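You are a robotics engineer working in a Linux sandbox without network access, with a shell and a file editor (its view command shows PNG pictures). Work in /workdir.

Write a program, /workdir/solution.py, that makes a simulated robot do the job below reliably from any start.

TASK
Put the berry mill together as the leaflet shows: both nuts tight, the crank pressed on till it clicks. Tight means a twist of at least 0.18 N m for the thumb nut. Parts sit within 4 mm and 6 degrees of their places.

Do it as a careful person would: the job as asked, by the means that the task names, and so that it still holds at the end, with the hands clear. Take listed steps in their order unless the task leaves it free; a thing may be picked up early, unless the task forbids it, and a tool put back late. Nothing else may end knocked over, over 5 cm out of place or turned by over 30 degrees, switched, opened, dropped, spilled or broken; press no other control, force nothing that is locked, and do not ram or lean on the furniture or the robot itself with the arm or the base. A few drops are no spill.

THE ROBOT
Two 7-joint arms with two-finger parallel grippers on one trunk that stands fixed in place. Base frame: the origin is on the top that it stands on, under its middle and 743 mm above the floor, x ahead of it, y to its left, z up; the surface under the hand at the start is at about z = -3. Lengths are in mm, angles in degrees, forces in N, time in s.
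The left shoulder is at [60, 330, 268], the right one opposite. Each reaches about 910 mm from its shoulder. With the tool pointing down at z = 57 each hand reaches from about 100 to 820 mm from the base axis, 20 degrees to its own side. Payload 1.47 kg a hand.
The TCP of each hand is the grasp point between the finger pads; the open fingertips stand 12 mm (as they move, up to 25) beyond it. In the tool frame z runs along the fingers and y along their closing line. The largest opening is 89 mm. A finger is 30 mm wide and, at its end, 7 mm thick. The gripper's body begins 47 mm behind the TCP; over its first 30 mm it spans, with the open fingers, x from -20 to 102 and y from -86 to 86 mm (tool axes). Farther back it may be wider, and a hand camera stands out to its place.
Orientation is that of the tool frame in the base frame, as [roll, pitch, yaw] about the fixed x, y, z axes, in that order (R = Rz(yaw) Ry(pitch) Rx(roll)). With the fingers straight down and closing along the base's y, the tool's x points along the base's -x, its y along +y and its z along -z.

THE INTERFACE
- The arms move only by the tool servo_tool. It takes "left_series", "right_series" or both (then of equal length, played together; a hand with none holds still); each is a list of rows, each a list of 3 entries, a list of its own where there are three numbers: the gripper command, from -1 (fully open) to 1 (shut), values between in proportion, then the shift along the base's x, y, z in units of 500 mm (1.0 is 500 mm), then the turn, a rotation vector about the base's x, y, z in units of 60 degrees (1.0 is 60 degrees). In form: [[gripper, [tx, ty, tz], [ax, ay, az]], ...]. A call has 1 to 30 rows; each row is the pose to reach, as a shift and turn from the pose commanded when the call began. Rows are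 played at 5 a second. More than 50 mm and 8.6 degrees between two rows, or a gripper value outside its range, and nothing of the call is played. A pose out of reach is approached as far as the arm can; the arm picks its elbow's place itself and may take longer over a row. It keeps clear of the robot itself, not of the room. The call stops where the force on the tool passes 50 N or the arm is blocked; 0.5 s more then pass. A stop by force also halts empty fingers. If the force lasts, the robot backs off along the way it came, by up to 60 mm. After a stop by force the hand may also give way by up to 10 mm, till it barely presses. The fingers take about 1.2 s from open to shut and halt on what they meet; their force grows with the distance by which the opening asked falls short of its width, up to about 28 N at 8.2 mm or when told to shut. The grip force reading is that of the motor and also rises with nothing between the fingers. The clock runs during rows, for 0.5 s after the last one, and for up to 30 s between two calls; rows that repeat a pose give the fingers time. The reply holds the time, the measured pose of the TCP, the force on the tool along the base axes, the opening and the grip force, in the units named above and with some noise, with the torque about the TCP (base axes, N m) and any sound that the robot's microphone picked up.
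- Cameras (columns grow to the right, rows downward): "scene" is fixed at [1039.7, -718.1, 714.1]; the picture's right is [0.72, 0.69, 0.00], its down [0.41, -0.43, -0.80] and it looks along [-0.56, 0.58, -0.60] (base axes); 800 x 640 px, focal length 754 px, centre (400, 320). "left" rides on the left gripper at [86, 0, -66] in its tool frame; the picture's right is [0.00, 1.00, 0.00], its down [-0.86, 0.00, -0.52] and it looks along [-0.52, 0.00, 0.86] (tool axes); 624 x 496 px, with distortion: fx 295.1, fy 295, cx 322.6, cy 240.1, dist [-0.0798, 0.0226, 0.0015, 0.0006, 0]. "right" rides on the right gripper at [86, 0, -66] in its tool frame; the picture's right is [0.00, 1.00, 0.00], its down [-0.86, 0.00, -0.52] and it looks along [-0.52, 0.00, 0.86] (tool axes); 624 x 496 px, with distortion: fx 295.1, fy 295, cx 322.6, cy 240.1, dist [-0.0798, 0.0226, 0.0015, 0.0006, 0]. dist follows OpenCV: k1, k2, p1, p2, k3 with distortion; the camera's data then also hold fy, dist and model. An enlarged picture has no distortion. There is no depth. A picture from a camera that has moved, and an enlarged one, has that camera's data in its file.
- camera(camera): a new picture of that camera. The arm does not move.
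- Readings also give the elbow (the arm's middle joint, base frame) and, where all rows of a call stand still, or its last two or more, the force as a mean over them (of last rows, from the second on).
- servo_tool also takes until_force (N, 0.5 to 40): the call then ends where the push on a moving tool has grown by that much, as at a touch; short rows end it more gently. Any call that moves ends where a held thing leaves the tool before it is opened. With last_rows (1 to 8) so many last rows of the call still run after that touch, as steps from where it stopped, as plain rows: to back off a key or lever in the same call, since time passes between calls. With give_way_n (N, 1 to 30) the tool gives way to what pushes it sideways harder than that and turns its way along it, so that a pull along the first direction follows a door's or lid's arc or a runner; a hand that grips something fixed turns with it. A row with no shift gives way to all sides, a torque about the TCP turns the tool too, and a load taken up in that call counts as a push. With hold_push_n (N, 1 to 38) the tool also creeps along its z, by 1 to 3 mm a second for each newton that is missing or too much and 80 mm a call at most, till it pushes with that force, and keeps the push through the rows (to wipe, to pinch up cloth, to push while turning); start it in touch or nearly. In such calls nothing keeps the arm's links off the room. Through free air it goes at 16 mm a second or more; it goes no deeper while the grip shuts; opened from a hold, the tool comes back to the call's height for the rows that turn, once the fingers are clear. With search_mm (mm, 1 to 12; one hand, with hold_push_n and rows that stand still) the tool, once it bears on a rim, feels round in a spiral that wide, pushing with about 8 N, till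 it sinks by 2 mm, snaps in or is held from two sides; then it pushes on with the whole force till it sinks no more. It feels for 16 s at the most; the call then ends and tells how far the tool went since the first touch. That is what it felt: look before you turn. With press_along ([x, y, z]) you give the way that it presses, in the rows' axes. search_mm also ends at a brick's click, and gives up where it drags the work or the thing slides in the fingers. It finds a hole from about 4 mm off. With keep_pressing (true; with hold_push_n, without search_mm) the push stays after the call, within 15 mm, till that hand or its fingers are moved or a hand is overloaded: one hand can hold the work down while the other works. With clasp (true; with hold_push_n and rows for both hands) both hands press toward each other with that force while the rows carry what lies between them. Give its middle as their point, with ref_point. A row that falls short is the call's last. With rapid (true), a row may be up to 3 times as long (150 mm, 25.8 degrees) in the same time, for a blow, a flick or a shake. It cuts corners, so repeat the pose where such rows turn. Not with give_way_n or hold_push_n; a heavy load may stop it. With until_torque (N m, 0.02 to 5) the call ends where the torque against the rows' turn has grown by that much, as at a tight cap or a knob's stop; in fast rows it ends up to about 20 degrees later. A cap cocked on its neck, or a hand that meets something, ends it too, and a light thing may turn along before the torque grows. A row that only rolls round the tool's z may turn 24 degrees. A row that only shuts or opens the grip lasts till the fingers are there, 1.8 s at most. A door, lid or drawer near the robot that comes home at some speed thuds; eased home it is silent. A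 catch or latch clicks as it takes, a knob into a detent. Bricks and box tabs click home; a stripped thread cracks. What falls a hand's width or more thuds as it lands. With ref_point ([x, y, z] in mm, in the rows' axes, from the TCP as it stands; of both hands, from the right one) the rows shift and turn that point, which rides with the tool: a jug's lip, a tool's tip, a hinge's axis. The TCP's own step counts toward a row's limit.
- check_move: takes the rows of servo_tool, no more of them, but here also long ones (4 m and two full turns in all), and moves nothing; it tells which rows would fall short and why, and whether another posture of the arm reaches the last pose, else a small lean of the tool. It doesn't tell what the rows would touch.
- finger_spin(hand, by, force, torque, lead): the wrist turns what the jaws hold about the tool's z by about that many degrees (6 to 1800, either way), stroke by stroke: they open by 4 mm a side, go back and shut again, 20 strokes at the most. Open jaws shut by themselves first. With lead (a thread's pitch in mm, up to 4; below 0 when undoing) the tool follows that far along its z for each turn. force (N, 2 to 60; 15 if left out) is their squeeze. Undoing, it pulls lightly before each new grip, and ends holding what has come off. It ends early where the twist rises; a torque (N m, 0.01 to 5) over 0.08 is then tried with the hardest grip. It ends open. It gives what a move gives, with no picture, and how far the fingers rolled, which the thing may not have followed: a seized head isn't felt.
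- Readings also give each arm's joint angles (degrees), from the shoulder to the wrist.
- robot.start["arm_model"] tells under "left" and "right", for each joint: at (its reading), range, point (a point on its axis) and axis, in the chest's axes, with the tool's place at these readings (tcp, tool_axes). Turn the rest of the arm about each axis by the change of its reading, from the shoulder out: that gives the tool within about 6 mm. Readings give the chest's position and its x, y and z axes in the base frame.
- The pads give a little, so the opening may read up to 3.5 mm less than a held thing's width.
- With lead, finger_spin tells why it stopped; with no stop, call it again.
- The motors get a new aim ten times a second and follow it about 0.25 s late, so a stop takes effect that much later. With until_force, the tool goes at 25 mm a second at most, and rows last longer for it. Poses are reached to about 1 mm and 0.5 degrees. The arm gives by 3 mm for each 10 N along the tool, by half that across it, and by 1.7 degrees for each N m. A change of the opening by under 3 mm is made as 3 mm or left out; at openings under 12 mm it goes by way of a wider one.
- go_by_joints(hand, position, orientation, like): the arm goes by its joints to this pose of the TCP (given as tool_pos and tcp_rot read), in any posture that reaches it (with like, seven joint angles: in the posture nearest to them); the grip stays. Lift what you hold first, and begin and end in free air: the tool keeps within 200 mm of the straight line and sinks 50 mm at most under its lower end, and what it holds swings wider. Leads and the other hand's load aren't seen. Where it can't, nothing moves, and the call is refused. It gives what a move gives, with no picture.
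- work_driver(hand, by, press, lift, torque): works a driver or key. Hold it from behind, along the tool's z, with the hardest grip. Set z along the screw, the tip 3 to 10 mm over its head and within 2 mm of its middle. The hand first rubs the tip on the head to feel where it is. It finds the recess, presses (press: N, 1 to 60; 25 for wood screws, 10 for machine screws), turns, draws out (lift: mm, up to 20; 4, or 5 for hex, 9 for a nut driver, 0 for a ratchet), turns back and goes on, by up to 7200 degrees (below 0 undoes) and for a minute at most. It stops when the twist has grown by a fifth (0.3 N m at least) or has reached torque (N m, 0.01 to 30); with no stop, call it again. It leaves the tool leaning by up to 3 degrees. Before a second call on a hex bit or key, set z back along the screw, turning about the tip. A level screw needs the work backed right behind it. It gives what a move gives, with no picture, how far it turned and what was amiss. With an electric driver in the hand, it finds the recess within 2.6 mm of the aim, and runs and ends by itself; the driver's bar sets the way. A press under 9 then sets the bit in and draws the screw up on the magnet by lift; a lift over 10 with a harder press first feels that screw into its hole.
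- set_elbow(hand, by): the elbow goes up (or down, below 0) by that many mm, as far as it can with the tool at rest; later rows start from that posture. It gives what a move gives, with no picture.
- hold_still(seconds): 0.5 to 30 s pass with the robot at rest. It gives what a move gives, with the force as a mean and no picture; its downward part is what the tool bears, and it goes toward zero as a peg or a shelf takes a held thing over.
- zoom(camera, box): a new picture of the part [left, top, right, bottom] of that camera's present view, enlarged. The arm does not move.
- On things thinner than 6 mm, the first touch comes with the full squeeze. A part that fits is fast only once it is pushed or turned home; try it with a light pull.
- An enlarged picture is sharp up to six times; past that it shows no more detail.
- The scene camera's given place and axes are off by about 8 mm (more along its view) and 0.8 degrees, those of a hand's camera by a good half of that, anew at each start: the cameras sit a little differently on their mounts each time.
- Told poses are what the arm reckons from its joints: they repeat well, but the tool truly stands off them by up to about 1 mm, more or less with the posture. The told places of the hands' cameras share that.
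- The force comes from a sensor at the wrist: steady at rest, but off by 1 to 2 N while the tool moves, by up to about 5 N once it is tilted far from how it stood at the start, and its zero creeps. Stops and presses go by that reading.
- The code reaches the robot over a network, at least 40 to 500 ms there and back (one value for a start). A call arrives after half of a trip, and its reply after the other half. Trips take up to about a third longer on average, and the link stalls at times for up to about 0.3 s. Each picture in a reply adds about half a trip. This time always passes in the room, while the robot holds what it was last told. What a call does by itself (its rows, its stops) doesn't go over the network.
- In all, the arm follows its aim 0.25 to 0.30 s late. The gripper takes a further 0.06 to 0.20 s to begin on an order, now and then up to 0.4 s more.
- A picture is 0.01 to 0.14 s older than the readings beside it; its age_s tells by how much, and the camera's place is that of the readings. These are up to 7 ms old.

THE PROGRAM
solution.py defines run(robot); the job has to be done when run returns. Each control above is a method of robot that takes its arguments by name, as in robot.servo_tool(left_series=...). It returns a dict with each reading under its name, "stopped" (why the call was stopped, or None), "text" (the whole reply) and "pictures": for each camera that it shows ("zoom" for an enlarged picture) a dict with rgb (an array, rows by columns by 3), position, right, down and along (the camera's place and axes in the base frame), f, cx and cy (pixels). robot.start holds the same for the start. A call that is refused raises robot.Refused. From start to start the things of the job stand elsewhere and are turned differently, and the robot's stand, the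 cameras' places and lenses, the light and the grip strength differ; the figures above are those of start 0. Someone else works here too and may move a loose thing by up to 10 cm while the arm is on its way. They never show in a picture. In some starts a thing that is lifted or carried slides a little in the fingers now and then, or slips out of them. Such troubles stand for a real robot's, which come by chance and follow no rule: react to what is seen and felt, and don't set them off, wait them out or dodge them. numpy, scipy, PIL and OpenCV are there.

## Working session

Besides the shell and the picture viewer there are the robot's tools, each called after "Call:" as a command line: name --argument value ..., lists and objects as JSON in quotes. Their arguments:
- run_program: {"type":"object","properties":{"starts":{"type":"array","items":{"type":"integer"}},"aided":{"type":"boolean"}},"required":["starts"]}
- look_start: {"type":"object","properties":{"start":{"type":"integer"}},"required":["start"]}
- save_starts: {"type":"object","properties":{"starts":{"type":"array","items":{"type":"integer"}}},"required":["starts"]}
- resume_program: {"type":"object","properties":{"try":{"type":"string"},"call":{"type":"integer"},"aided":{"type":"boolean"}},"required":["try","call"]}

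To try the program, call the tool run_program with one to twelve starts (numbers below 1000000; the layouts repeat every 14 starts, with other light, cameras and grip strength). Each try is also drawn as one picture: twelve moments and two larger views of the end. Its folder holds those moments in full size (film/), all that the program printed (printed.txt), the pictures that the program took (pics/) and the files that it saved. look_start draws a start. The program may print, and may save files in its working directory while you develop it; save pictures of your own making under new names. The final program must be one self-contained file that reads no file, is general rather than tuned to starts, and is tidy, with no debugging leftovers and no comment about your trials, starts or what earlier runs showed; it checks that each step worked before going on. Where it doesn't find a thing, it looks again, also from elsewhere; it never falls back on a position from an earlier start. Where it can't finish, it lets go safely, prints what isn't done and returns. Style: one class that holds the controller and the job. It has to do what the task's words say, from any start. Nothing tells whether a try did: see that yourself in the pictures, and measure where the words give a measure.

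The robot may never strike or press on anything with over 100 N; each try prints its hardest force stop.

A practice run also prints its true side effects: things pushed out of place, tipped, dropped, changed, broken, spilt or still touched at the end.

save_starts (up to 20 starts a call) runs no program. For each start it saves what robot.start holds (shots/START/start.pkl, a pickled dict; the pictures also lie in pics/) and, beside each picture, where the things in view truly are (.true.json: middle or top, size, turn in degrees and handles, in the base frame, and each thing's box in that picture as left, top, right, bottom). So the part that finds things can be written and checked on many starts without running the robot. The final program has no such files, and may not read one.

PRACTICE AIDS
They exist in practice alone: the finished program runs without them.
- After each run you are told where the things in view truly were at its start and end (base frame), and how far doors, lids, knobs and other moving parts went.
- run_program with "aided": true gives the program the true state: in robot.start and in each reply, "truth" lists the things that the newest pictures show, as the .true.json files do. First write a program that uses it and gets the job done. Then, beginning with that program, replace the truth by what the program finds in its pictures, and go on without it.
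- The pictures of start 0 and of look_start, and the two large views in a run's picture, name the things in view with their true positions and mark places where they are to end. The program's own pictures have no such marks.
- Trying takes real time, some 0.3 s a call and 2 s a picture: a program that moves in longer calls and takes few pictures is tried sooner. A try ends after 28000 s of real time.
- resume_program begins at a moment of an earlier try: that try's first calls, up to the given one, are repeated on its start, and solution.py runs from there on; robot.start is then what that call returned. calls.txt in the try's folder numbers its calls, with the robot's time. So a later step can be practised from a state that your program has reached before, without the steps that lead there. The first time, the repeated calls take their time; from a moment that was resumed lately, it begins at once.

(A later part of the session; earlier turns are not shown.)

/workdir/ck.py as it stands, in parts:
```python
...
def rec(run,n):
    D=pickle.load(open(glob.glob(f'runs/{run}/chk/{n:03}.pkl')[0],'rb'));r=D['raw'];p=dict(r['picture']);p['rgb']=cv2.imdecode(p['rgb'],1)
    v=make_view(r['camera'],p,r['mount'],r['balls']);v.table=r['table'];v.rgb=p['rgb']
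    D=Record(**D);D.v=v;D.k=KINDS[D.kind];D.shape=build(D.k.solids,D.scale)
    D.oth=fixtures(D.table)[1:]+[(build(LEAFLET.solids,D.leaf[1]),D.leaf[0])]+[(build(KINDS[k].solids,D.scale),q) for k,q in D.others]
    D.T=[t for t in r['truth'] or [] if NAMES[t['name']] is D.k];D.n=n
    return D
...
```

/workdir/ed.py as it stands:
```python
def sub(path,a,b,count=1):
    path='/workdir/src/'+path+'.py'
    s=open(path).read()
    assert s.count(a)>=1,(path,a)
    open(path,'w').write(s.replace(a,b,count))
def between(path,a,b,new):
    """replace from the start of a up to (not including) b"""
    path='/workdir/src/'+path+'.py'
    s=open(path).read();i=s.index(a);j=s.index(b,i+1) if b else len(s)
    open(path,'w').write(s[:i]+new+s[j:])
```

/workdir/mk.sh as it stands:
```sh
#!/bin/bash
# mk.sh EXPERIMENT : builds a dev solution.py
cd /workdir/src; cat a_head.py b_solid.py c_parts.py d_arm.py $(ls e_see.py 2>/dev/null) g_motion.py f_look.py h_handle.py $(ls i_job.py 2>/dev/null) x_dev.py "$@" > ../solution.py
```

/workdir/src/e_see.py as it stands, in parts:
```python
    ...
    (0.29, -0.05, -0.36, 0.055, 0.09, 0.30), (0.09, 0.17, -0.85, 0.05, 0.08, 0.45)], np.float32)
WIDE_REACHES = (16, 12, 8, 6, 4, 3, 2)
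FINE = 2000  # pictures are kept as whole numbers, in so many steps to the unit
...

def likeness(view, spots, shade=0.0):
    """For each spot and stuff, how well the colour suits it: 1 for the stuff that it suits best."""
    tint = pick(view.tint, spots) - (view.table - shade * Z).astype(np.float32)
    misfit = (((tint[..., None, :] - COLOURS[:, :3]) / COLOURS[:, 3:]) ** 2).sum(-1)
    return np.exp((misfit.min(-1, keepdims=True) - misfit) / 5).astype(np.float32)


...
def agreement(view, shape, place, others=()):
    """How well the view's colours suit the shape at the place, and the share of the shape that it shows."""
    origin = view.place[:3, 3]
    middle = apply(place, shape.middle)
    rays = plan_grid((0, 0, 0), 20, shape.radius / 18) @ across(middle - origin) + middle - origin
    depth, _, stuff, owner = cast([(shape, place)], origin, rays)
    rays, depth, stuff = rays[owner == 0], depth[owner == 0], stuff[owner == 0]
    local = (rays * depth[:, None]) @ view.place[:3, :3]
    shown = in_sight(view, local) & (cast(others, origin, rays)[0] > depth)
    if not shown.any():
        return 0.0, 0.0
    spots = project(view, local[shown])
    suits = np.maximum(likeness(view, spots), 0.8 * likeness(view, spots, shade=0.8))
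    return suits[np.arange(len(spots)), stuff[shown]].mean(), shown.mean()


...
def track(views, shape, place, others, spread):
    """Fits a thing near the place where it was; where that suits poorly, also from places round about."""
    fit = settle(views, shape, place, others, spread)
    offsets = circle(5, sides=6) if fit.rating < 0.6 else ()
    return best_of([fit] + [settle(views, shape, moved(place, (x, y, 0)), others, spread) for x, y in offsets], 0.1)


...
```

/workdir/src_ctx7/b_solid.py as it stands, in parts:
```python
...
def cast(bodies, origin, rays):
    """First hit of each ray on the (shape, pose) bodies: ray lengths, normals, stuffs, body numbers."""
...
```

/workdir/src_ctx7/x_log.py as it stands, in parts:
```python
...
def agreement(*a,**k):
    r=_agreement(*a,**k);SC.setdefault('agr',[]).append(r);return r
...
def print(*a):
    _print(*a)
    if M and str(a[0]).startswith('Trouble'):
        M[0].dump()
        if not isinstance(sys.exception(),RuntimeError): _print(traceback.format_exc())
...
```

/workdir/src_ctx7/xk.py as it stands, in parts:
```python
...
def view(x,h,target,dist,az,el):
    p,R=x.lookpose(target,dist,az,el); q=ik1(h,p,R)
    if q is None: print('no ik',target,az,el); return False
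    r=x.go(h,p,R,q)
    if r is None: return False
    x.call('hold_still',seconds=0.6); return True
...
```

```bash
cd /workdir && export OMP_NUM_THREADS=1 OPENBLAS_NUM_THREADS=1 && python3 - <<'E'
from ed import *
sub('e_see','''def likeness(view, spots, shade=0.0):''','''def likeness(view, spots, light=0.0):''')
sub('e_see','''(view.table - shade * Z).astype''','''(view.table + light).astype''')
sub('e_see','''WIDE_REACHES =''','''SHADE, BOUNCE = (0, 0, -0.8), (0, -0.25, -1.2)  # what shade does to a colour, and light that comes off the table
WIDE_REACHES =''')
sub('e_see','''    depth, _, stuff, owner = cast([(shape, place)], origin, rays)
    rays, depth, stuff = rays[owner == 0], depth[owner == 0], stuff[owner == 0]
''','''    depth, normals, stuff, owner = cast([(shape, place)], origin, rays)
    rays, depth, normals, stuff = (array[owner == 0] for array in (rays, depth, normals, stuff))
''')
sub('e_see','''    suits = np.maximum(likeness(view, spots), 0.8 * likeness(view, spots, shade=0.8))
''','''    suits = np.max([likeness(view, spots), 0.8 * likeness(view, spots, SHADE),
                    0.8 * likeness(view, spots, BOUNCE) * (normals[shown, 2:] < 0.1)], axis=0)
''')
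E
./mk.sh x_log.py; python3 - <<'E'
exec(open('ck.py').read())
for run,n in [('028_start8',i) for i in (1,102,103,104,110)]+[('028_start2',12),('028_start9',79)]:
    D=rec(run,n);print(n,D.kind,np.round(agreement(D.v,D.shape,D.after,D.oth),2),round(track([D.v],D.shape,D.after,D.oth,2.5).rating,2))
E
grep -n "50 N\|passes\|too large\|force limit" runs/028_start10/dev.txt | cut -c1-330; grep -n "Trouble" runs/028_start10/dev.txt
```

```text
1 hopper [0.85 1.  ] 0.81
102 hopper [0.86 1.  ] 0.83
103 hopper [0.81 0.99] 0.75
104 hopper [0.74 0.9 ] 0.53
110 hopper [0.73 0.91] 0.57
12 pan [0.24 0.58] 0.03
79 cap [0.03 1.  ] 0.0
119: . 134 servo {'until_f': 3.0} STOP r [130.8, 60.0, 116.5] F [-0.1, -0.2, -0.8] w 34.8 q [76, -11, 2, 154, 19, 24, -44]  ['stops so far: 1, the hardest at 50 N', 'stopped in row 15 (right hand): the force on the tool passed its limit at 50 N (the readings are from after the stop)']
120: . 135 servo {'until_f': 3.0} STOP r [130.7, 60.3, 116.5] F [-0.5, 0.3, -0.1] w 34.8 q [76, -11, 3, 154, 18, 24, -43]  ['stops so far: 1, the hardest at 50 N', "stopped in row 2 (right hand): the force on the tool changed by as much as was asked; the commanded pose now lies on the row's line, as far along as the tool got"]
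121: . 136 servo   r [130.7, 60.3, 116.5] F [0.2, 0.0, -0.3] w 45.3 q [76, -11, 3, 154, 18, 24, -43]  ['stops so far: 1, the hardest at 50 N']
122: . 137 servo   r [134.4, 44.4, 174.0] F [0.0, -0.1, -0.2] w 45.3 q [73, -22, 3, 153, 14, 36, -41]  ['stops so far: 1, the hardest at 50 N']
126: . 139 servo   r [134.5, 44.3, 173.9] F [-0.1, 0.2, -0.3] w 61.2 q [73, -22, 3, 153, 14, 36, -41]  ['stops so far: 1, the hardest at 50 N']
127: . 140 go_by   r [181.8, 142.4, 174.4] F [0.0, -0.2, -0.2] w 61.2 q [59, -3, 15, 135, 17, 32, 42]  ['stops so far: 1, the hardest at 50 N']
128: . 141 go_by   r [237.7, 238.6, 179.6] F [0.1, 0.1, -0.4] w 61.2 q [36, 16, 35, 117, 21, 27, 124]  ['stops so far: 1, the hardest at 50 N']
129: . 142 go_by   r [215.2, 252.9, 140.0] F [0.5, -0.1, -0.7] w 61.2 q [41, 22, 33, 118, 18, 20, 127]  ['stops so far: 1, the hardest at 50 N']
133: . 145 servo   r [203.1, 282.8, 88.2] F [0.1, -0.2, -0.1] w 61.2 q [48, 32, 28, 114, 14, 14, 130]  ['stops so far: 1, the hardest at 50 N']
135: . 147 servo {'until_f': 8}  r [195.2, 312.2, 36.4] F [0.4, 0.2, -0.6] w 61.2 q [55, 42, 24, 106, 12, 10, 131]  ['stops so far: 1, the hardest at 50 N']
137: . 149 servo   r [195.1, 312.2, 36.6] F [-0.2, 0.1, -0.4] w 34.8 q [55, 42, 24, 106, 12, 10, 131]  ['stops so far: 1, the hardest at 50 N']
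138: . 150 servo {'until_f': 9}  r [194.6, 311.3, 57.2] F [0.3, 0.1, -1.6] w 34.8 q [55, 39, 24, 107, 13, 12, 132]  ['stops so far: 1, the hardest at 50 N']
139: . 151 servo   r [212.8, 253.9, 140.7] F [0.0, 0.0, -1.8] w 34.8 q [43, 21, 31, 118, 20, 20, 126]  ['stops so far: 1, the hardest at 50 N']
142: . 153 go_by   r [374.3, 63.0, 196.4] F [0.0, -0.1, -1.5] w 34.8 q [36, 1, 12, 125, 13, 44, 91]  ['stops so far: 1, the hardest at 50 N']
143: . 154 go_by   r [261.1, -137.8, 138.6] F [-0.1, 0.2, -1.3] w 34.8 q [32, -5, 8, 137, 6, 77, 7] DEV7 ['stops so far: 1, the hardest at 50 N']
145: . 155 servo   r [262.5, -136.0, 89.5] F [-0.6, -0.1, -1.4] w 34.8 q [32, 1, 8, 140, 5, 68, 7]  ['stops so far: 1, the hardest at 50 N']
146: . 156 servo {'until_f': 4}  r [262.6, -135.4, 37.3] F [-0.4, 0.2, -1.4] w 34.8 q [32, 9, 8, 142, 5, 58, 7]  ['stops so far: 1, the hardest at 50 N']
147: . 157 servo {'until_f': 3.0} STOP r [262.5, -135.4, 30.3] F [-0.3, 0.2, -1.2] w 34.8 q [32, 10, 8, 142, 5, 57, 7]  ['stops so far: 1, the hardest at 50 N', "stopped in row 5 (right hand): the force on the tool changed by as much as was asked; the commanded pose now lies on the row's line, as far along as the tool got"]
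148: . 158 servo {'until_f': 3.0} STOP r [262.7, -135.3, 29.8] F [0.2, 0.1, 0.0] w 34.8 q [32, 10, 8, 142, 5, 57, 7]  ['stops so far: 1, the hardest at 50 N', "stopped in row 2 (right hand): the force on the tool changed by as much as was asked; the commanded pose now lies on the row's line, as far along as the tool got"]
149: . 159 servo   r [262.7, -135.3, 29.8] F [-0.1, 0.5, 0.1] w 51.3 q [32, 10, 8, 142, 5, 57, 7]  ['stops so far: 1, the hardest at 50 N']
150: . 160 servo   r [288.2, -121.2, 82.0] F [-0.3, -0.1, -0.1] w 51.3 q [31, 7, 8, 134, 4, 68, 7]  ['stops so far: 1, the hardest at 50 N']
152: . 162 go_by   r [338.7, -400.8, 193.2] F [-0.3, 0.0, 0.0] w 51.3 q [-19, -21, 4, 142, 2, 74, 4]  ['stops so far: 1, the hardest at 50 N']
153: . 163 go_by   r [141.0, -552.0, 266.6] F [-0.2, -0.1, -0.2] w 51.3 q [-68, -50, -2, 150, -1, 80, 1]  ['stops so far: 1, the hardest at 50 N']
154: . 164 servo   l [140.7, 551.8, 266.5] F [0.0, 0.1, 0.1] w 60.9 q [-68, -50, -2, 150, -1, 80, 1]  ['stops so far: 1, the hardest at 50 N']
155: . 165 go_by   l [435.1, 336.5, 249.0] F [-0.1, 0.2, -0.1] w 60.9 q [0, -19, -1, 133, -1, 66, -41]  ['stops so far: 1, the hardest at 50 N']
156: . 166 go_by   l [253.0, -140.3, 150.2] F [0.2, -0.2, 0.1] w 60.9 q [65, 12, 3, 115, -1, 53, -82]  ['stops so far: 1, the hardest at 50 N']
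160: . 169 servo   l [255.3, -138.3, 92.5] F [-0.4, 0.4, 0.3] w 60.9 q [64, 17, 4, 119, -1, 44, -84]  ['stops so far: 1, the hardest at 50 N']
162: . 171 servo {'until_f': 8}  l [255.5, -138.5, 33.0] F [-0.1, -0.1, -0.1] w 60.9 q [63, 24, 4, 120, -2, 35, -83]  ['stops so far: 1, the hardest at 50 N']
164: . 173 servo   l [256.1, -138.0, 32.8] F [0.0, -0.2, 0.3] w 34.8 q [64, 24, 4, 120, -3, 35, -82]  ['stops so far: 1, the hardest at 50 N']
165: . 174 servo {'until_f': 9}  l [255.7, -138.2, 52.5] F [0.0, 0.0, -1.4] w 34.5 q [63, 22, 4, 120, -2, 38, -82]  ['stops so far: 1, the hardest at 50 N']
166: . 175 servo   l [255.2, -138.7, 152.7] F [0.0, 0.2, -1.3] w 34.5 q [62, 12, 6, 116, -2, 52, -83]  ['stops so far: 1, the hardest at 50 N']
168: . 177 go_by   l [166.4, 77.0, 187.0] F [0.1, -0.1, -1.2] w 34.5 q [66, -39, 1, 158, 1, 60, -8]  ['stops so far: 1, the hardest at 50 N']
172: . 180 servo   l [167.1, 76.5, 150.6] F [0.0, 0.2, -1.3] w 34.5 q [65, -36, 2, 162, 2, 52, -8]  ['stops so far: 1, the hardest at 50 N']
175: . 183 servo {'until_f': 4}  l [167.9, 76.3, 151.1] F [0.0, 0.0, -1.3] w 34.5 q [65, -36, 2, 162, 2, 52, -8]  ['stops so far: 1, the hardest at 50 N']
176: . 184 servo {'until_f': 3.0}  l [167.7, 76.1, 128.7] F [0.0, 0.0, -1.2] w 34.5 q [65, -33, 2, 164, 2, 47, -8]  ['stops so far: 1, the hardest at 50 N']
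177: . 185 servo   l [167.8, 76.1, 128.8] F [0.0, -0.1, 0.4] w 50.7 q [65, -33, 2, 164, 2, 47, -8]  ['stops so far: 1, the hardest at 50 N']
178: . 186 servo   l [167.5, 78.3, 189.3] F [-0.1, 0.3, 0.1] w 50.7 q [65, -40, 2, 158, 2, 60, -8]  ['stops so far: 1, the hardest at 50 N']
180: . 188 go_by   l [209.7, 75.6, 209.3] F [0.1, 0.1, 0.1] w 50.7 q [55, -32, 2, 149, 5, 65, 55]  ['stops so far: 1, the hardest at 50 N']
184: . 190 servo   l [209.7, 75.6, 209.3] F [-0.2, 0.2, 0.1] w 50.7 q [55, -32, 2, 149, 5, 65, 54]  ['stops so far: 1, the hardest at 50 N']
185: . 191 go_by   l [447.4, 198.9, 157.6] F [0.1, 0.1, -0.1] w 50.7 q [21, -6, -3, 136, 0, 50, -25]  ['stops so far: 1, the hardest at 50 N']
189: . 194 servo   l [447.2, 198.1, 96.4] F [-0.1, 0.2, 0.1] w 50.7 q [21, 1, -2, 140, 0, 39, -25]  ['stops so far: 1, the hardest at 50 N']
191: . 196 servo {'until_f': 8}  l [447.1, 198.3, 36.9] F [0.1, 0.2, 0.1] w 50.7 q [21, 10, -2, 142, 0, 29, -26]  ['stops so far: 1, the hardest at 50 N']
193: . 198 servo   l [447.2, 198.4, 37.1] F [-0.6, 0.5, 1.2] w 25.5 q [21, 10, -2, 142, 0, 29, -26]  ['stops so far: 1, the hardest at 50 N']
194: . 199 servo {'until_f': 9}  l [447.3, 198.2, 57.4] F [0.2, 0.2, -2.2] w 25.5 q [21, 7, -2, 141, 0, 32, -25]  ['stops so far: 1, the hardest at 50 N']
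195: . 200 servo   l [448.3, 197.9, 158.0] F [0.0, 0.2, -2.0] w 25.5 q [20, -6, -2, 136, -1, 50, -25]  ['stops so far: 1, the hardest at 50 N']
197: . 202 go_by   l [164.3, 15.1, 214.4] F [0.2, 0.1, -1.7] w 25.5 q [70, -26, 1, 144, 1, 62, 87]  ['stops so far: 1, the hardest at 50 N']
201: . 205 servo   l [164.2, 14.5, 172.6] F [0.1, 0.3, -2.2] w 25.5 q [70, -23, 2, 149, 1, 54, 86]  ['stops so far: 1, the hardest at 50 N']
204: . 208 servo {'until_f': 4}  l [164.2, 14.5, 172.1] F [0.3, 0.2, -1.9] w 25.5 q [70, -23, 2, 149, 1, 54, 87]  ['stops so far: 1, the hardest at 50 N']
205: . 209 servo {'until_f': 3.0} STOP l [164.1, 14.8, 135.7] F [0.1, 0.1, -1.9] w 25.5 q [69, -19, 2, 153, 2, 46, 87]  ['stops so far: 1, the hardest at 50 N', "stopped in row 18 (left hand): the force on the tool changed by as much as was asked; the commanded pose now lies on the row's line, as far along as the tool got"]
206: . 210 servo {'until_f': 3.0} STOP l [164.3, 14.4, 135.8] F [0.1, 0.4, -2.0] w 26.1 q [69, -19, 3, 153, 2, 46, 87]  ['stops so far: 1, the hardest at 50 N', "stopped in row 3 (left hand): the force on the tool changed by as much as was asked; the commanded pose now lies on the row's line, as far along as the tool got"]
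207: . 211 servo   l [164.6, 15.1, 135.8] F [0.1, 0.3, 0.2] w 41.1 q [69, -19, 3, 153, 1, 46, 87]  ['stops so far: 1, the hardest at 50 N']
208: . 212 servo   l [164.5, 15.4, 195.5] F [0.1, 0.3, 0.0] w 41.1 q [68, -26, 3, 147, 2, 58, 86]  ['stops so far: 1, the hardest at 50 N']
212: . 214 servo   l [164.6, 15.4, 195.6] F [0.1, 0.2, 0.1] w 51.3 q [68, -26, 3, 147, 2, 58, 86]  ['stops so far: 1, the hardest at 50 N']
213: . 215 go_by   l [378.8, 247.3, 157.2] F [0.1, 0.2, 0.1] w 51.3 q [15, -22, -1, 151, 0, 51, -77]  ['stops so far: 1, the hardest at 50 N']
217: . 218 servo   l [378.8, 247.0, 97.6] F [0.2, 0.1, 0.0] w 51.3 q [16, -14, -1, 156, 0, 38, -77]  ['stops so far: 1, the hardest at 50 N']
219: . 220 servo {'until_f': 8}  l [378.9, 247.1, 37.5] F [0.1, 0.2, 0.3] w 51.3 q [16, -2, -1, 158, 0, 25, -77]  ['stops so far: 1, the hardest at 50 N']
221: . 222 servo   l [378.9, 247.1, 37.7] F [0.0, -0.3, 0.3] w 26.1 q [16, -2, -1, 158, 0, 25, -77]  ['stops so far: 1, the hardest at 50 N']
222: . 223 servo {'until_f': 9}  l [379.7, 247.0, 58.0] F [0.1, 0.0, -1.9] w 26.1 q [16, -6, -1, 157, 0, 30, -77]  ['stops so far: 1, the hardest at 50 N']
223: . 224 servo   l [379.1, 246.8, 158.1] F [0.2, 0.1, -1.9] w 26.1 q [16, -22, -1, 151, 0, 51, -77]  ['stops so far: 1, the hardest at 50 N']
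225: . 226 go_by   l [132.9, 125.4, 213.8] F [0.2, 0.1, -1.8] w 26.1 q [119, -70, -36, 158, -33, 88, -57]  ['stops so far: 1, the hardest at 50 N']
229: . 229 servo   l [133.1, 125.2, 173.3] F [0.1, 0.3, -1.9] w 26.1 q [118, -69, -41, 164, -38, 82, -57]  ['stops so far: 1, the hardest at 50 N']
232: . 232 servo {'until_f': 4}  l [133.0, 125.1, 172.8] F [0.2, 0.2, -1.6] w 26.1 q [118, -69, -41, 164, -38, 82, -57]  ['stops so far: 1, the hardest at 50 N']
233: . 233 servo {'until_f': 3.0} STOP l [132.7, 124.9, 136.4] F [0.3, 0.4, -2.0] w 26.1 q [116, -67, -46, 168, -44, 75, -57]  ['stops so far: 1, the hardest at 50 N', "stopped in row 18 (left hand): the force on the tool changed by as much as was asked; the commanded pose now lies on the row's line, as far along as the tool got
234: . 234 servo {'until_f': 3.0} STOP l [132.8, 124.6, 136.4] F [0.2, 0.4, -1.8] w 26.1 q [116, -67, -46, 168, -44, 75, -57]  ['stops so far: 1, the hardest at 50 N', "stopped in row 2 (left hand): the force on the tool changed by as much as was asked; the commanded pose now lies on the row's line, as far along as the tool got"
235: . 235 servo   l [132.8, 124.5, 136.5] F [0.2, 0.3, 0.1] w 41.1 q [116, -67, -46, 168, -44, 75, -56]  ['stops so far: 1, the hardest at 50 N']
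236: . 236 servo   l [133.0, 124.9, 196.5] F [0.4, 0.1, 0.4] w 41.1 q [118, -69, -38, 161, -35, 85, -57]  ['stops so far: 1, the hardest at 50 N']
240: . 238 servo   l [133.1, 124.9, 196.2] F [0.0, 0.3, 0.0] w 49.2 q [118, -69, -38, 161, -35, 85, -57]  ['stops so far: 1, the hardest at 50 N']
241: . 239 go_by   l [351.4, 250.9, 221.8] F [-0.1, 0.5, 0.0] w 49.2 q [38, -37, -17, 149, -16, 66, -24]  ['stops so far: 1, the hardest at 50 N']
242: . 240 go_by   l [379.1, 580.3, 144.7] F [0.2, 0.3, 0.5] w 49.2 q [-36, -6, -2, 138, 0, 48, 11]  ['stops so far: 1, the hardest at 50 N']
246: . 243 servo   l [379.1, 578.0, 83.8] F [0.1, 0.2, 0.3] w 49.2 q [-36, 2, -2, 141, 0, 37, 13]  ['stops so far: 1, the hardest at 50 N']
248: . 245 servo {'until_f': 8}  l [379.0, 578.2, 24.3] F [0.0, 0.3, 0.1] w 49.2 q [-36, 11, -2, 143, 0, 26, 12]  ['stops so far: 1, the hardest at 50 N']
250: . 247 servo   l [379.1, 578.2, 24.4] F [0.1, 0.3, 0.2] w 24.0 q [-36, 11, -2, 143, 0, 26, 13]  ['stops so far: 1, the hardest at 50 N']
251: . 248 servo {'until_f': 9}  l [378.9, 578.2, 45.0] F [0.1, 0.1, -0.3] w 24.0 q [-35, 8, -2, 142, 0, 30, 13]  ['stops so far: 1, the hardest at 50 N']
252: . 249 servo   l [379.1, 578.1, 145.1] F [0.0, 0.1, 0.1] w 24.0 q [-35, -6, -3, 138, -1, 48, 14]  ['stops so far: 1, the hardest at 50 N']
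254: . 251 go_by   l [412.9, 221.6, 181.7] F [0.0, 0.3, 0.2] w 24.0 q [18, -16, -1, 141, 0, 55, 51]  ['stops so far: 1, the hardest at 50 N']
255: . 252 go_by   l [163.7, 15.0, 211.6] F [0.1, 0.3, -0.1] w 24.0 q [71, -26, 1, 145, 0, 62, 88]  ['stops so far: 1, the hardest at 50 N']
259: . 255 servo   l [163.3, 14.3, 174.3] F [0.0, 0.3, 0.2] w 24.0 q [70, -23, 2, 149, 1, 54, 87]  ['stops so far: 1, the hardest at 50 N']
262: . 258 servo {'until_f': 4}  l [163.5, 14.3, 173.4] F [0.0, 0.2, 0.1] w 24.0 q [70, -23, 2, 149, 1, 54, 87]  ['stops so far: 1, the hardest at 50 N']
263: . 259 servo {'until_f': 3.0} STOP l [163.7, 14.4, 155.0] F [0.1, 0.0, 0.7] w 24.0 q [70, -21, 2, 151, 1, 51, 87]  ['stops so far: 1, the hardest at 50 N', "stopped in row 10 (left hand): the force on the tool changed by as much as was asked; the commanded pose now lies on the row's line, as far along as the tool got"]
264: . 260 servo {'until_f': 3.0} STOP l [163.7, 14.4, 155.0] F [0.0, 0.1, 0.6] w 24.0 q [70, -21, 2, 151, 1, 51, 87]  ['stops so far: 1, the hardest at 50 N', "stopped in row 2 (left hand): the force on the tool changed by as much as was asked; the commanded pose now lies on the row's line, as far along as the tool got"]
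265: . 261 servo {'hold_pu': 3}  l [165.4, 15.0, 154.4] F [5.8, 2.6, 1.9] w 24.0 q [92, -22, -20, 150, -10, 52, -75]  ['stops so far: 1, the hardest at 50 N']
266: . 262 servo   l [165.4, 15.0, 154.4] F [5.8, 3.2, 2.3] w 24.0 q [92, -22, -20, 150, -10, 52, -75]  ['stops so far: 1, the hardest at 50 N']
267: . 263 servo {'until_f': 3.0} STOP l [165.4, 14.9, 154.4] F [3.8, 2.6, 0.5] w 24.0 q [92, -22, -20, 150, -10, 52, -75]  ['stops so far: 1, the hardest at 50 N', "stopped in row 3 (left hand): the force on the tool changed by as much as was asked; the commanded pose now lies on the row's line, as far along as the tool got"]
268: . 264 servo {'until_f': 3.0} STOP l [165.4, 14.9, 154.4] F [3.8, 3.0, 0.8] w 24.0 q [92, -22, -20, 150, -10, 52, -75]  ['stops so far: 1, the hardest at 50 N', "stopped in row 2 (left hand): the force on the tool changed by as much as was asked; the commanded pose now lies on the row's line, as far along as the tool got"]
270: . 265 servo   l [165.5, 14.9, 154.4] F [0.0, 0.4, 0.1] w 38.7 q [92, -22, -20, 150, -10, 52, -75]  ['stops so far: 1, the hardest at 50 N']
271: . 266 servo   l [163.8, 12.9, 214.1] F [0.0, 0.4, 0.1] w 38.7 q [91, -27, -18, 144, -9, 63, -75]  ['stops so far: 1, the hardest at 50 N']
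272: . 267 servo   l [163.9, 12.9, 214.1] F [-0.1, 0.4, 0.0] w 48.9 q [91, -27, -18, 144, -9, 63, -75]  ['stops so far: 1, the hardest at 50 N']
< truncated lines 95-156 >
..., -21, 66, -122]  ['stops so far: 1, the hardest at 50 N', 'fingers rolled: 170.0', 'strokes: 2']
360: . 348 servo   l [132.5, 125.0, 155.0] F [0.3, 0.4, 0.0] w 34.8 q [56, -53, 15, 169, 14, 64, 18]  ['stops so far: 1, the hardest at 50 N']
361: . 349 finge {'by': 170.0, 'force': 15, 'torque': 0.3, 'lead': 1.0}  l [133.8, 124.9, 154.2] F [0.3, 0.6, 0.2] w 34.5 q [87, -54, -18, 169, -16, 64, -128]  ['stops so far: 1, the hardest at 50 N', 'fingers rolled: 170.0', 'strokes: 2']
362: . 350 servo   l [133.7, 125.0, 154.1] F [0.4, 0.8, 0.2] w 34.5 q [50, -54, 21, 169, 19, 65, 14]  ['stops so far: 1, the hardest at 50 N']
363: . 351 finge {'by': 170.0, 'force': 15, 'torque': 0.3, 'lead': 1.0}  l [133.0, 124.9, 153.9] F [0.3, 0.7, 0.1] w 35.7 q [85, -53, -15, 169, -13, 64, -129]  ['stops so far: 1, the hardest at 50 N', 'fingers rolled: 170.0', 'strokes: 2']
364: . 352 servo   l [132.7, 124.9, 153.5] F [0.3, 0.5, 0.1] w 35.7 q [47, -55, 23, 168, 21, 66, 12]  ['stops so far: 1, the hardest at 50 N']
365: . 353 finge {'by': 170.0, 'force': 15, 'torque': 0.3, 'lead': 1.0}  l [133.7, 124.8, 153.7] F [0.3, 0.6, 0.2] w 36.0 q [84, -52, -15, 169, -13, 64, -130]  ['stops so far: 1, the hardest at 50 N', 'fingers rolled: 170.0', 'strokes: 2']
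366: . 354 servo   l [133.4, 124.7, 153.1] F [0.4, 0.6, 0.1] w 36.0 q [47, -55, 24, 168, 22, 66, 11]  ['stops so far: 1, the hardest at 50 N']
367: . 355 finge {'by': 170.0, 'force': 15, 'torque': 0.3, 'lead': 1.0}  l [133.3, 124.9, 152.6] F [0.2, 0.4, 0.3] w 35.7 q [84, -52, -14, 169, -12, 64, -130]  ['stops so far: 1, the hardest at 50 N', 'fingers rolled: 170.0', 'strokes: 2']
368: . 356 servo   l [133.5, 124.2, 153.2] F [0.2, 0.6, 0.2] w 35.7 q [46, -55, 24, 168, 22, 66, 11]  ['stops so far: 1, the hardest at 50 N']
369: . 357 finge {'by': 170.0, 'force': 15, 'torque': 0.3, 'lead': 1.0}  l [133.2, 124.8, 151.9] F [0.3, 0.6, 0.1] w 34.5 q [83, -52, -14, 169, -12, 63, -130]  ['stops so far: 1, the hardest at 50 N', 'fingers rolled: 170.0', 'strokes: 2']
370: . 358 servo   l [133.0, 125.2, 151.6] F [0.2, 0.6, 0.2] w 34.5 q [46, -56, 25, 169, 22, 66, 11]  ['stops so far: 1, the hardest at 50 N']
371: . 359 finge {'by': 170.0, 'force': 15, 'torque': 0.3, 'lead': 1.0}  l [133.4, 124.8, 151.1] F [0.4, 0.3, 0.2] w 35.1 q [83, -52, -13, 169, -12, 63, -130]  ['stops so far: 1, the hardest at 50 N', 'fingers rolled: 170.0', 'strokes: 2']
372: . 360 servo   l [133.3, 124.4, 151.0] F [0.3, 0.3, 0.1] w 35.1 q [46, -55, 25, 169, 22, 66, 11]  ['stops so far: 1, the hardest at 50 N']
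373: . 361 finge {'by': 170.0, 'force': 15, 'torque': 0.3, 'lead': 1.0}  l [132.7, 125.2, 150.6] F [0.3, 0.6, 0.2] w 36.0 q [83, -52, -13, 170, -12, 63, -130]  ['stops so far: 1, the hardest at 50 N', 'fingers rolled: 170.0', 'strokes: 2']
374: . 362 servo   l [133.0, 125.2, 150.1] F [0.1, 0.4, 0.1] w 36.0 q [46, -55, 25, 169, 23, 66, 10]  ['stops so far: 1, the hardest at 50 N']
375: . 363 finge {'by': 170.0, 'force': 15, 'torque': 0.3, 'lead': 1.0}  l [133.2, 124.8, 149.7] F [0.3, 0.5, 0.2] w 36.0 q [83, -52, -13, 170, -12, 62, -131]  ['stops so far: 1, the hardest at 50 N', 'fingers rolled: 170.0', 'strokes: 2']
376: . 364 servo   l [133.2, 124.7, 149.7] F [0.3, 0.7, 0.2] w 36.0 q [46, -55, 25, 169, 23, 66, 10]  ['stops so far: 1, the hardest at 50 N']
377: . 365 finge {'by': 170.0, 'force': 15, 'torque': 0.3, 'lead': 1.0}  l [133.3, 124.9, 149.0] F [0.3, 0.4, 0.3] w 34.8 q [82, -52, -13, 170, -11, 62, -131]  ['stops so far: 1, the hardest at 50 N', 'fingers rolled: 170.0', 'strokes: 2']
378: . 366 servo   l [133.0, 125.1, 149.0] F [0.0, 0.5, 0.4] w 34.8 q [46, -55, 25, 169, 23, 66, 10]  ['stops so far: 1, the hardest at 50 N']
379: . 367 finge {'by': 170.0, 'force': 15, 'torque': 0.3, 'lead': 1.0}  l [133.5, 124.7, 148.5] F [0.2, 0.5, 0.1] w 34.5 q [83, -52, -13, 169, -11, 62, -131]  ['stops so far: 1, the hardest at 50 N', 'fingers rolled: 170.0', 'strokes: 2']
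380: . 368 servo   l [132.7, 124.7, 147.8] F [0.2, 0.5, 0.1] w 34.5 q [46, -55, 25, 169, 23, 65, 11]  ['stops so far: 1, the hardest at 50 N']
381: . 369 finge {'by': 170.0, 'force': 15, 'torque': 0.3, 'lead': 1.0}  l [133.5, 124.7, 147.2] F [0.2, 0.6, 0.2] w 35.1 q [82, -51, -13, 170, -11, 62, -131]  ['stops so far: 1, the hardest at 50 N', 'fingers rolled: 170.0', 'strokes: 2']
382: . 370 servo   l [133.2, 124.7, 147.8] F [0.2, 0.2, 0.6] w 35.1 q [46, -55, 25, 169, 23, 65, 10]  ['stops so far: 1, the hardest at 50 N']
383: . 371 finge {'by': 170.0, 'force': 15, 'torque': 0.3, 'lead': 1.0}  l [133.1, 124.8, 147.3] F [0.1, 0.3, 0.4] w 36.0 q [82, -52, -13, 170, -11, 62, -131]  ['stops so far: 1, the hardest at 50 N', 'fingers rolled: 170.0', 'strokes: 2']
384: . 372 servo   l [133.4, 124.7, 146.7] F [0.3, 0.6, 0.2] w 36.0 q [46, -55, 25, 169, 23, 65, 10]  ['stops so far: 1, the hardest at 50 N']
385: . 373 finge {'by': 170.0, 'force': 15, 'torque': 0.3, 'lead': 1.0} STOP l [134.0, 125.7, 145.7] F [0.5, 0.3, 0.5] w 35.1 q [67, -51, 3, 170, 3, 61, -73]  ['stops so far: 1, the hardest at 50 N', 'fingers rolled: 82.0', 'strokes: 3', 'stopped: the twist at the wrist rose to the torque asked for']
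386: . 374 servo   l [133.4, 125.5, 206.1] F [0.5, 0.4, 0.0] w 35.1 q [67, -55, 2, 162, 2, 73, -73]  ['stops so far: 1, the hardest at 50 N']
390: . 376 servo   l [133.4, 125.5, 205.9] F [0.6, 0.6, 0.0] w 32.4 q [67, -54, 2, 162, 2, 73, -73]  ['stops so far: 1, the hardest at 50 N']
391: . 377 go_by   l [281.9, 23.5, 259.0] F [0.7, 0.4, 0.2] w 32.4 q [50, -18, 3, 130, 2, 68, 2]  ['stops so far: 1, the hardest at 50 N']
392: . 378 go_by   l [499.4, -6.5, 200.6] F [0.4, 0.4, 0.4] w 32.4 q [39, 17, -2, 99, 1, 64, 76]  ['stops so far: 1, the hardest at 50 N']
396: . 381 servo   l [498.1, -7.2, 140.2] F [0.3, 0.2, 0.1] w 32.4 q [39, 21, -2, 105, 1, 54, 76]  ['stops so far: 1, the hardest at 50 N']
398: . 383 servo {'until_f': 8}  l [498.1, -7.2, 80.5] F [0.3, 0.3, 0.3] w 32.4 q [39, 26, -2, 108, 1, 46, 76]  ['stops so far: 1, the hardest at 50 N']
400: . 385 servo   l [498.1, -7.3, 80.6] F [0.4, 0.0, 0.3] w 7.2 q [39, 26, -2, 108, 1, 46, 76]  ['stops so far: 1, the hardest at 50 N']
401: . 386 servo {'until_f': 9}  l [498.0, -6.8, 100.4] F [0.4, 0.5, -1.2] w 7.2 q [39, 24, -2, 107, 1, 48, 76]  ['stops so far: 1, the hardest at 50 N']
402: . 387 servo   l [498.1, -7.1, 200.8] F [0.5, 0.5, -1.3] w 7.2 q [39, 17, -2, 100, 0, 63, 77]  ['stops so far: 1, the hardest at 50 N']
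404: . 389 go_by   l [159.4, 32.4, 256.1] F [0.2, 0.6, -0.9] w 7.2 q [68, -32, 3, 142, 2, 70, 86]  ['stops so far: 1, the hardest at 50 N']
408: . 392 servo   l [159.4, 32.7, 218.6] F [0.5, 0.5, -1.1] w 7.2 q [68, -31, 3, 147, 2, 64, 86]  ['stops so far: 1, the hardest at 50 N']
411: . 395 servo {'until_f': 4}  l [158.6, 33.0, 219.6] F [0.4, 0.3, -1.3] w 7.2 q [68, -31, 3, 147, 2, 64, 86]  ['stops so far: 1, the hardest at 50 N']
412: . 396 servo {'until_f': 3.0} STOP l [158.8, 32.7, 173.2] F [0.6, 0.2, -0.8] w 7.2 q [67, -27, 4, 152, 2, 55, 86]  ['stops so far: 1, the hardest at 50 N', "stopped in row 21 (left hand): the force on the tool changed by as much as was asked; the commanded pose now lies on the row's line, as far along as the tool got"]
413: . 397 servo {'until_f': 3.0} STOP l [159.0, 32.0, 172.9] F [-0.1, 0.6, 0.2] w 7.2 q [67, -27, 4, 152, 2, 56, 85]  ['stops so far: 1, the hardest at 50 N', "stopped in row 3 (left hand): the force on the tool changed by as much as was asked; the commanded pose now lies on the row's line, as far along as the tool got"]
414: . 398 servo   l [159.0, 32.0, 172.9] F [0.5, 0.3, 0.1] w 23.7 q [67, -27, 4, 152, 2, 56, 85]  ['stops so far: 1, the hardest at 50 N']
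415: . 399 servo   l [158.4, 32.0, 233.5] F [0.3, 0.4, 0.3] w 23.7 q [66, -31, 5, 144, 2, 67, 85]  ['stops so far: 1, the hardest at 50 N']
419: . 401 servo   l [158.4, 32.0, 233.4] F [0.4, 0.2, 0.0] w 45.6 q [66, -31, 5, 144, 2, 67, 85]  ['stops so far: 1, the hardest at 50 N']
420: . 402 go_by   l [389.8, -244.2, 144.4] F [0.8, 0.6, 0.3] w 45.6 q [58, 43, 3, 68, -2, 69, 44]  ['stops so far: 1, the hardest at 50 N']
424: . 405 servo   l [389.3, -244.0, 85.4] F [0.3, 0.3, 0.0] w 45.6 q [58, 47, 3, 73, -2, 61, 44]  ['stops so far: 1, the hardest at 50 N']
426: . 407 servo {'until_f': 8}  l [389.0, -243.7, 25.8] F [0.4, 0.3, 0.3] w 45.6 q [60, 52, 0, 74, 0, 54, 44]  ['stops so far: 1, the hardest at 50 N']
428: . 409 servo   l [389.0, -243.8, 25.9] F [0.4, 0.5, 0.4] w 20.4 q [60, 52, 0, 74, 0, 54, 44]  ['stops so far: 1, the hardest at 50 N']
429: . 410 servo {'until_f': 9}  l [389.9, -243.6, 46.6] F [0.2, 0.1, -0.6] w 20.4 q [60, 50, 0, 74, 0, 57, 44]  ['stops so far: 1, the hardest at 50 N']
430: . 411 servo   l [390.6, -243.6, 146.5] F [0.3, 0.1, -0.4] w 20.4 q [60, 43, 1, 68, 0, 69, 44]  ['stops so far: 1, the hardest at 50 N']
432: . 413 go_by   l [83.3, 66.4, 555.0] F [0.7, 0.1, -0.4] w 20.1 q [82, -37, 11, 98, -14, 104, 69]  ['stops so far: 1, the hardest at 50 N']
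433: . 414 go_by   l [5.1, 164.0, 495.4] F [0.7, 0.5, -0.4] w 20.1 q [87, -56, 11, 114, 2, 109, 34]  ['stops so far: 1, the hardest at 50 N']
434: . 415 go_by   l [66.6, 229.2, 115.4] F [0.9, 0.4, -0.3] w 20.1 q [137, -36, -1, 172, -19, 85, 71]  ['stops so far: 1, the hardest at 50 N']
438: . 418 servo   l [69.6, 216.4, 60.5] F [0.8, 0.5, -0.7] w 20.1 q [133, -21, -1, 174, -25, 68, 75]  ['stops so far: 1, the hardest at 50 N']
441: . 421 servo {'until_f': 4}  l [69.5, 216.4, 60.5] F [0.6, 0.6, -0.7] w 20.1 q [133, -22, -1, 175, -25, 68, 75]  ['stops so far: 1, the hardest at 50 N']
442: . 422 servo {'until_f': 4}  l [73.8, 201.0, 60.8] F [0.7, 0.6, -0.6] w 20.1 q [130, -20, -2, 173, -28, 66, 74]  ['stops so far: 1, the hardest at 50 N']
443: . 423 servo {'until_f': 3.0} STOP l [80.5, 179.3, 61.0] F [1.0, 1.5, -0.4] w 20.1 q [126, -16, -3, 171, -33, 65, 73]  ['stops so far: 1, the hardest at 50 N', "stopped in row 12 (left hand): the force on the tool changed by as much as was asked; the commanded pose now lies on the row's line, as far along as the tool got"]
444: . 424 servo {'until_f': 3.0} STOP l [80.4, 179.3, 60.8] F [1.2, 2.2, 0.3] w 20.1 q [126, -16, -3, 171, -33, 65, 73]  ['stops so far: 1, the hardest at 50 N', "stopped in row 2 (left hand): the force on the tool changed by as much as was asked; the commanded pose now lies on the row's line, as far along as the tool got"]
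445: . 425 servo   l [80.0, 179.4, 61.0] F [0.6, 0.6, -0.1] w 36.0 q [126, -16, -3, 171, -33, 65, 73]  ['stops so far: 1, the hardest at 50 N']
446: . 426 servo   l [39.8, 169.2, 104.2] F [0.8, 0.6, -0.2] w 36.0 q [130, -20, 1, 163, -24, 76, 70]  ['stops so far: 1, the hardest at 50 N']
450: . 428 go_by   l [101.5, 149.9, 212.6] F [0.6, 0.6, 0.0] w 35.7 q [125, -41, -4, 158, -32, 96, 53]  ['stops so far: 1, the hardest at 50 N']
451: . 429 go_by   l [251.9, 308.9, 222.0] F [0.3, 0.2, 0.0] w 36.0 q [26, -45, -1, 154, -15, 88, 26]  ['stops so far: 1, the hardest at 50 N']
452: . 430 go_by   l [140.7, 551.8, 266.9] F [0.1, 0.6, 0.0] w 36.0 q [-68, -50, -1, 150, -1, 80, 1]  ['stops so far: 1, the hardest at 50 N']
453: . 431 servo   r [141.0, -551.9, 266.5] F [0.2, 0.1, -0.4] w 0.0 q [-68, -50, -2, 150, -1, 80, 1]  ['stops so far: 1, the hardest at 50 N']
454: . 432 go_by   r [348.3, -339.6, 236.9] F [0.3, -0.3, -0.1] w 0.0 q [-2, -37, 0, 148, 0, 69, 71]  ['stops so far: 1, the hardest at 50 N']
455: . 433 go_by   r [195.6, -23.4, 194.5] F [0.6, -0.1, 0.0] w 0.0 q [69, -24, -2, 146, -1, 58, 141]  ['stops so far: 1, the hardest at 50 N']
457: . 434 servo   l [141.0, 551.6, 266.8] F [0.3, 0.6, 0.0] w 0.0 q [-68, -50, -1, 150, -1, 80, 1]  ['stops so far: 1, the hardest at 50 N']
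458: . 435 go_by   l [204.8, 225.5, 163.0] F [-0.2, 0.2, 0.8] w 0.0 q [9, -19, 1, 151, 18, 90, 108]  ['stops so far: 1, the hardest at 50 N']
460: . 436 servo   r [196.5, -22.3, 149.0] F [-0.1, 0.0, -0.4] w 0.0 q [68, -20, -2, 150, -1, 49, 141]  ['stops so far: 1, the hardest at 50 N']
461: . 437 servo {'until_f': 5}  r [196.2, -22.6, 104.6] F [0.3, -0.1, -0.3] w 0.0 q [67, -14, -1, 154, 0, 40, 140]  ['stops so far: 1, the hardest at 50 N']
462: . 438 servo {'until_f': 3.0} STOP r [192.9, -9.9, 104.2] F [0.1, -0.7, -0.1] w 0.0 q [68, -12, 0, 152, 0, 40, 142]  ['stops so far: 1, the hardest at 50 N', "stopped in row 9 (right hand): the force on the tool changed by as much as was asked; the commanded pose now lies on the row's line, as far along as the tool got"]
463: . 439 servo {'until_f': 3.0} STOP r [192.9, -9.9, 104.1] F [0.0, -0.7, -0.1] w 0.0 q [67, -12, 0, 152, 0, 40, 142]  ['stops so far: 1, the hardest at 50 N', "stopped in row 2 (right hand): the force on the tool changed by as much as was asked; the commanded pose now lies on the row's line, as far along as the tool got"]
464: . 440 servo   l [173.5, 217.4, 131.5] F [-0.2, 0.2, 0.8] w 0.0 q [10, -21, 3, 159, 21, 84, 108]  ['stops so far: 1, the hardest at 50 N']
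465: . 441 servo {'until_f': 5}  l [143.0, 209.7, 99.5] F [-0.2, 0.2, 0.8] w 0.0 q [13, -21, 5, 166, 25, 77, 107]  ['stops so far: 1, the hardest at 50 N']
466: . 442 servo {'until_f': 3.0} STOP l [148.2, 190.6, 99.3] F [-0.6, 1.3, 1.1] w 0.0 q [15, -18, 7, 164, 28, 76, 109]  ['stops so far: 1, the hardest at 50 N', "stopped in row 12 (left hand): the force on the tool changed by as much as was asked; the commanded pose now lies on the row's line, as far along as the tool got"]
467: . 443 servo {'until_f': 3.0} STOP l [148.3, 190.6, 99.3] F [-0.3, 0.9, 1.0] w 0.0 q [15, -18, 7, 164, 28, 76, 109]  ['stops so far: 1, the hardest at 50 N', "stopped in row 2 (left hand): the force on the tool changed by as much as was asked; the commanded pose now lies on the row's line, as far along as the tool got"]
468: . 444 servo {'hold_pu': 8, 'press_a': [0.3, -1.0, 0.0]}  l [148.1, 190.2, 99.3] F [-0.2, 8.5, 2.4] w 0.0 q [15, -18, 7, 164, 28, 76, 109]  ['stops so far: 1, the hardest at 50 N']
469: . 445 servo {'hold_pu': 14, 'press_a': [0.3, -1.0, 0.0]}  l [148.2, 189.6, 99.4] F [0.0, 16.2, 3.4] w 0.0 q [15, -18, 8, 163, 28, 76, 109]  ['stops so far: 1, the hardest at 50 N']
470: . 446 servo {'hold_pu': 20, 'press_a': [0.3, -1.0, 0.0]}  l [148.7, 188.7, 99.7] F [-1.6, 20.6, 7.7] w 0.0 q [15, -18, 8, 163, 28, 76, 109]  ['heard: snap', 'stops so far: 1, the hardest at 50 N']
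471: . 447 servo   l [206.9, 223.9, 164.3] F [-0.1, 0.0, 0.9] w 0.0 q [8, -18, 2, 151, 19, 90, 108]  ['stops so far: 1, the hardest at 50 N']
472: . 448 servo   r [196.2, -23.3, 195.3] F [0.1, 0.2, -0.5] w 0.0 q [65, -24, 1, 146, 0, 58, 140]  ['stops so far: 1, the hardest at 50 N']
473: . 449 go_by   l [141.0, 551.9, 266.6] F [0.5, 0.3, 0.1] w 0.0 q [-68, -50, -2, 150, -1, 80, 1]  ['stops so far: 1, the hardest at 50 N']
474: . 450 go_by   r [348.2, -339.9, 236.9] F [-0.1, 0.2, -0.6] w 0.0 q [-3, -37, 1, 148, 1, 69, 70]  ['stops so far: 1, the hardest at 50 N']
475: . 451 go_by   r [140.1, -551.2, 267.0] F [-0.1, 0.0, -0.3] w 0.0 q [-68, -50, -1, 150, -1, 80, 1]  ['stops so far: 1, the hardest at 50 N']
```

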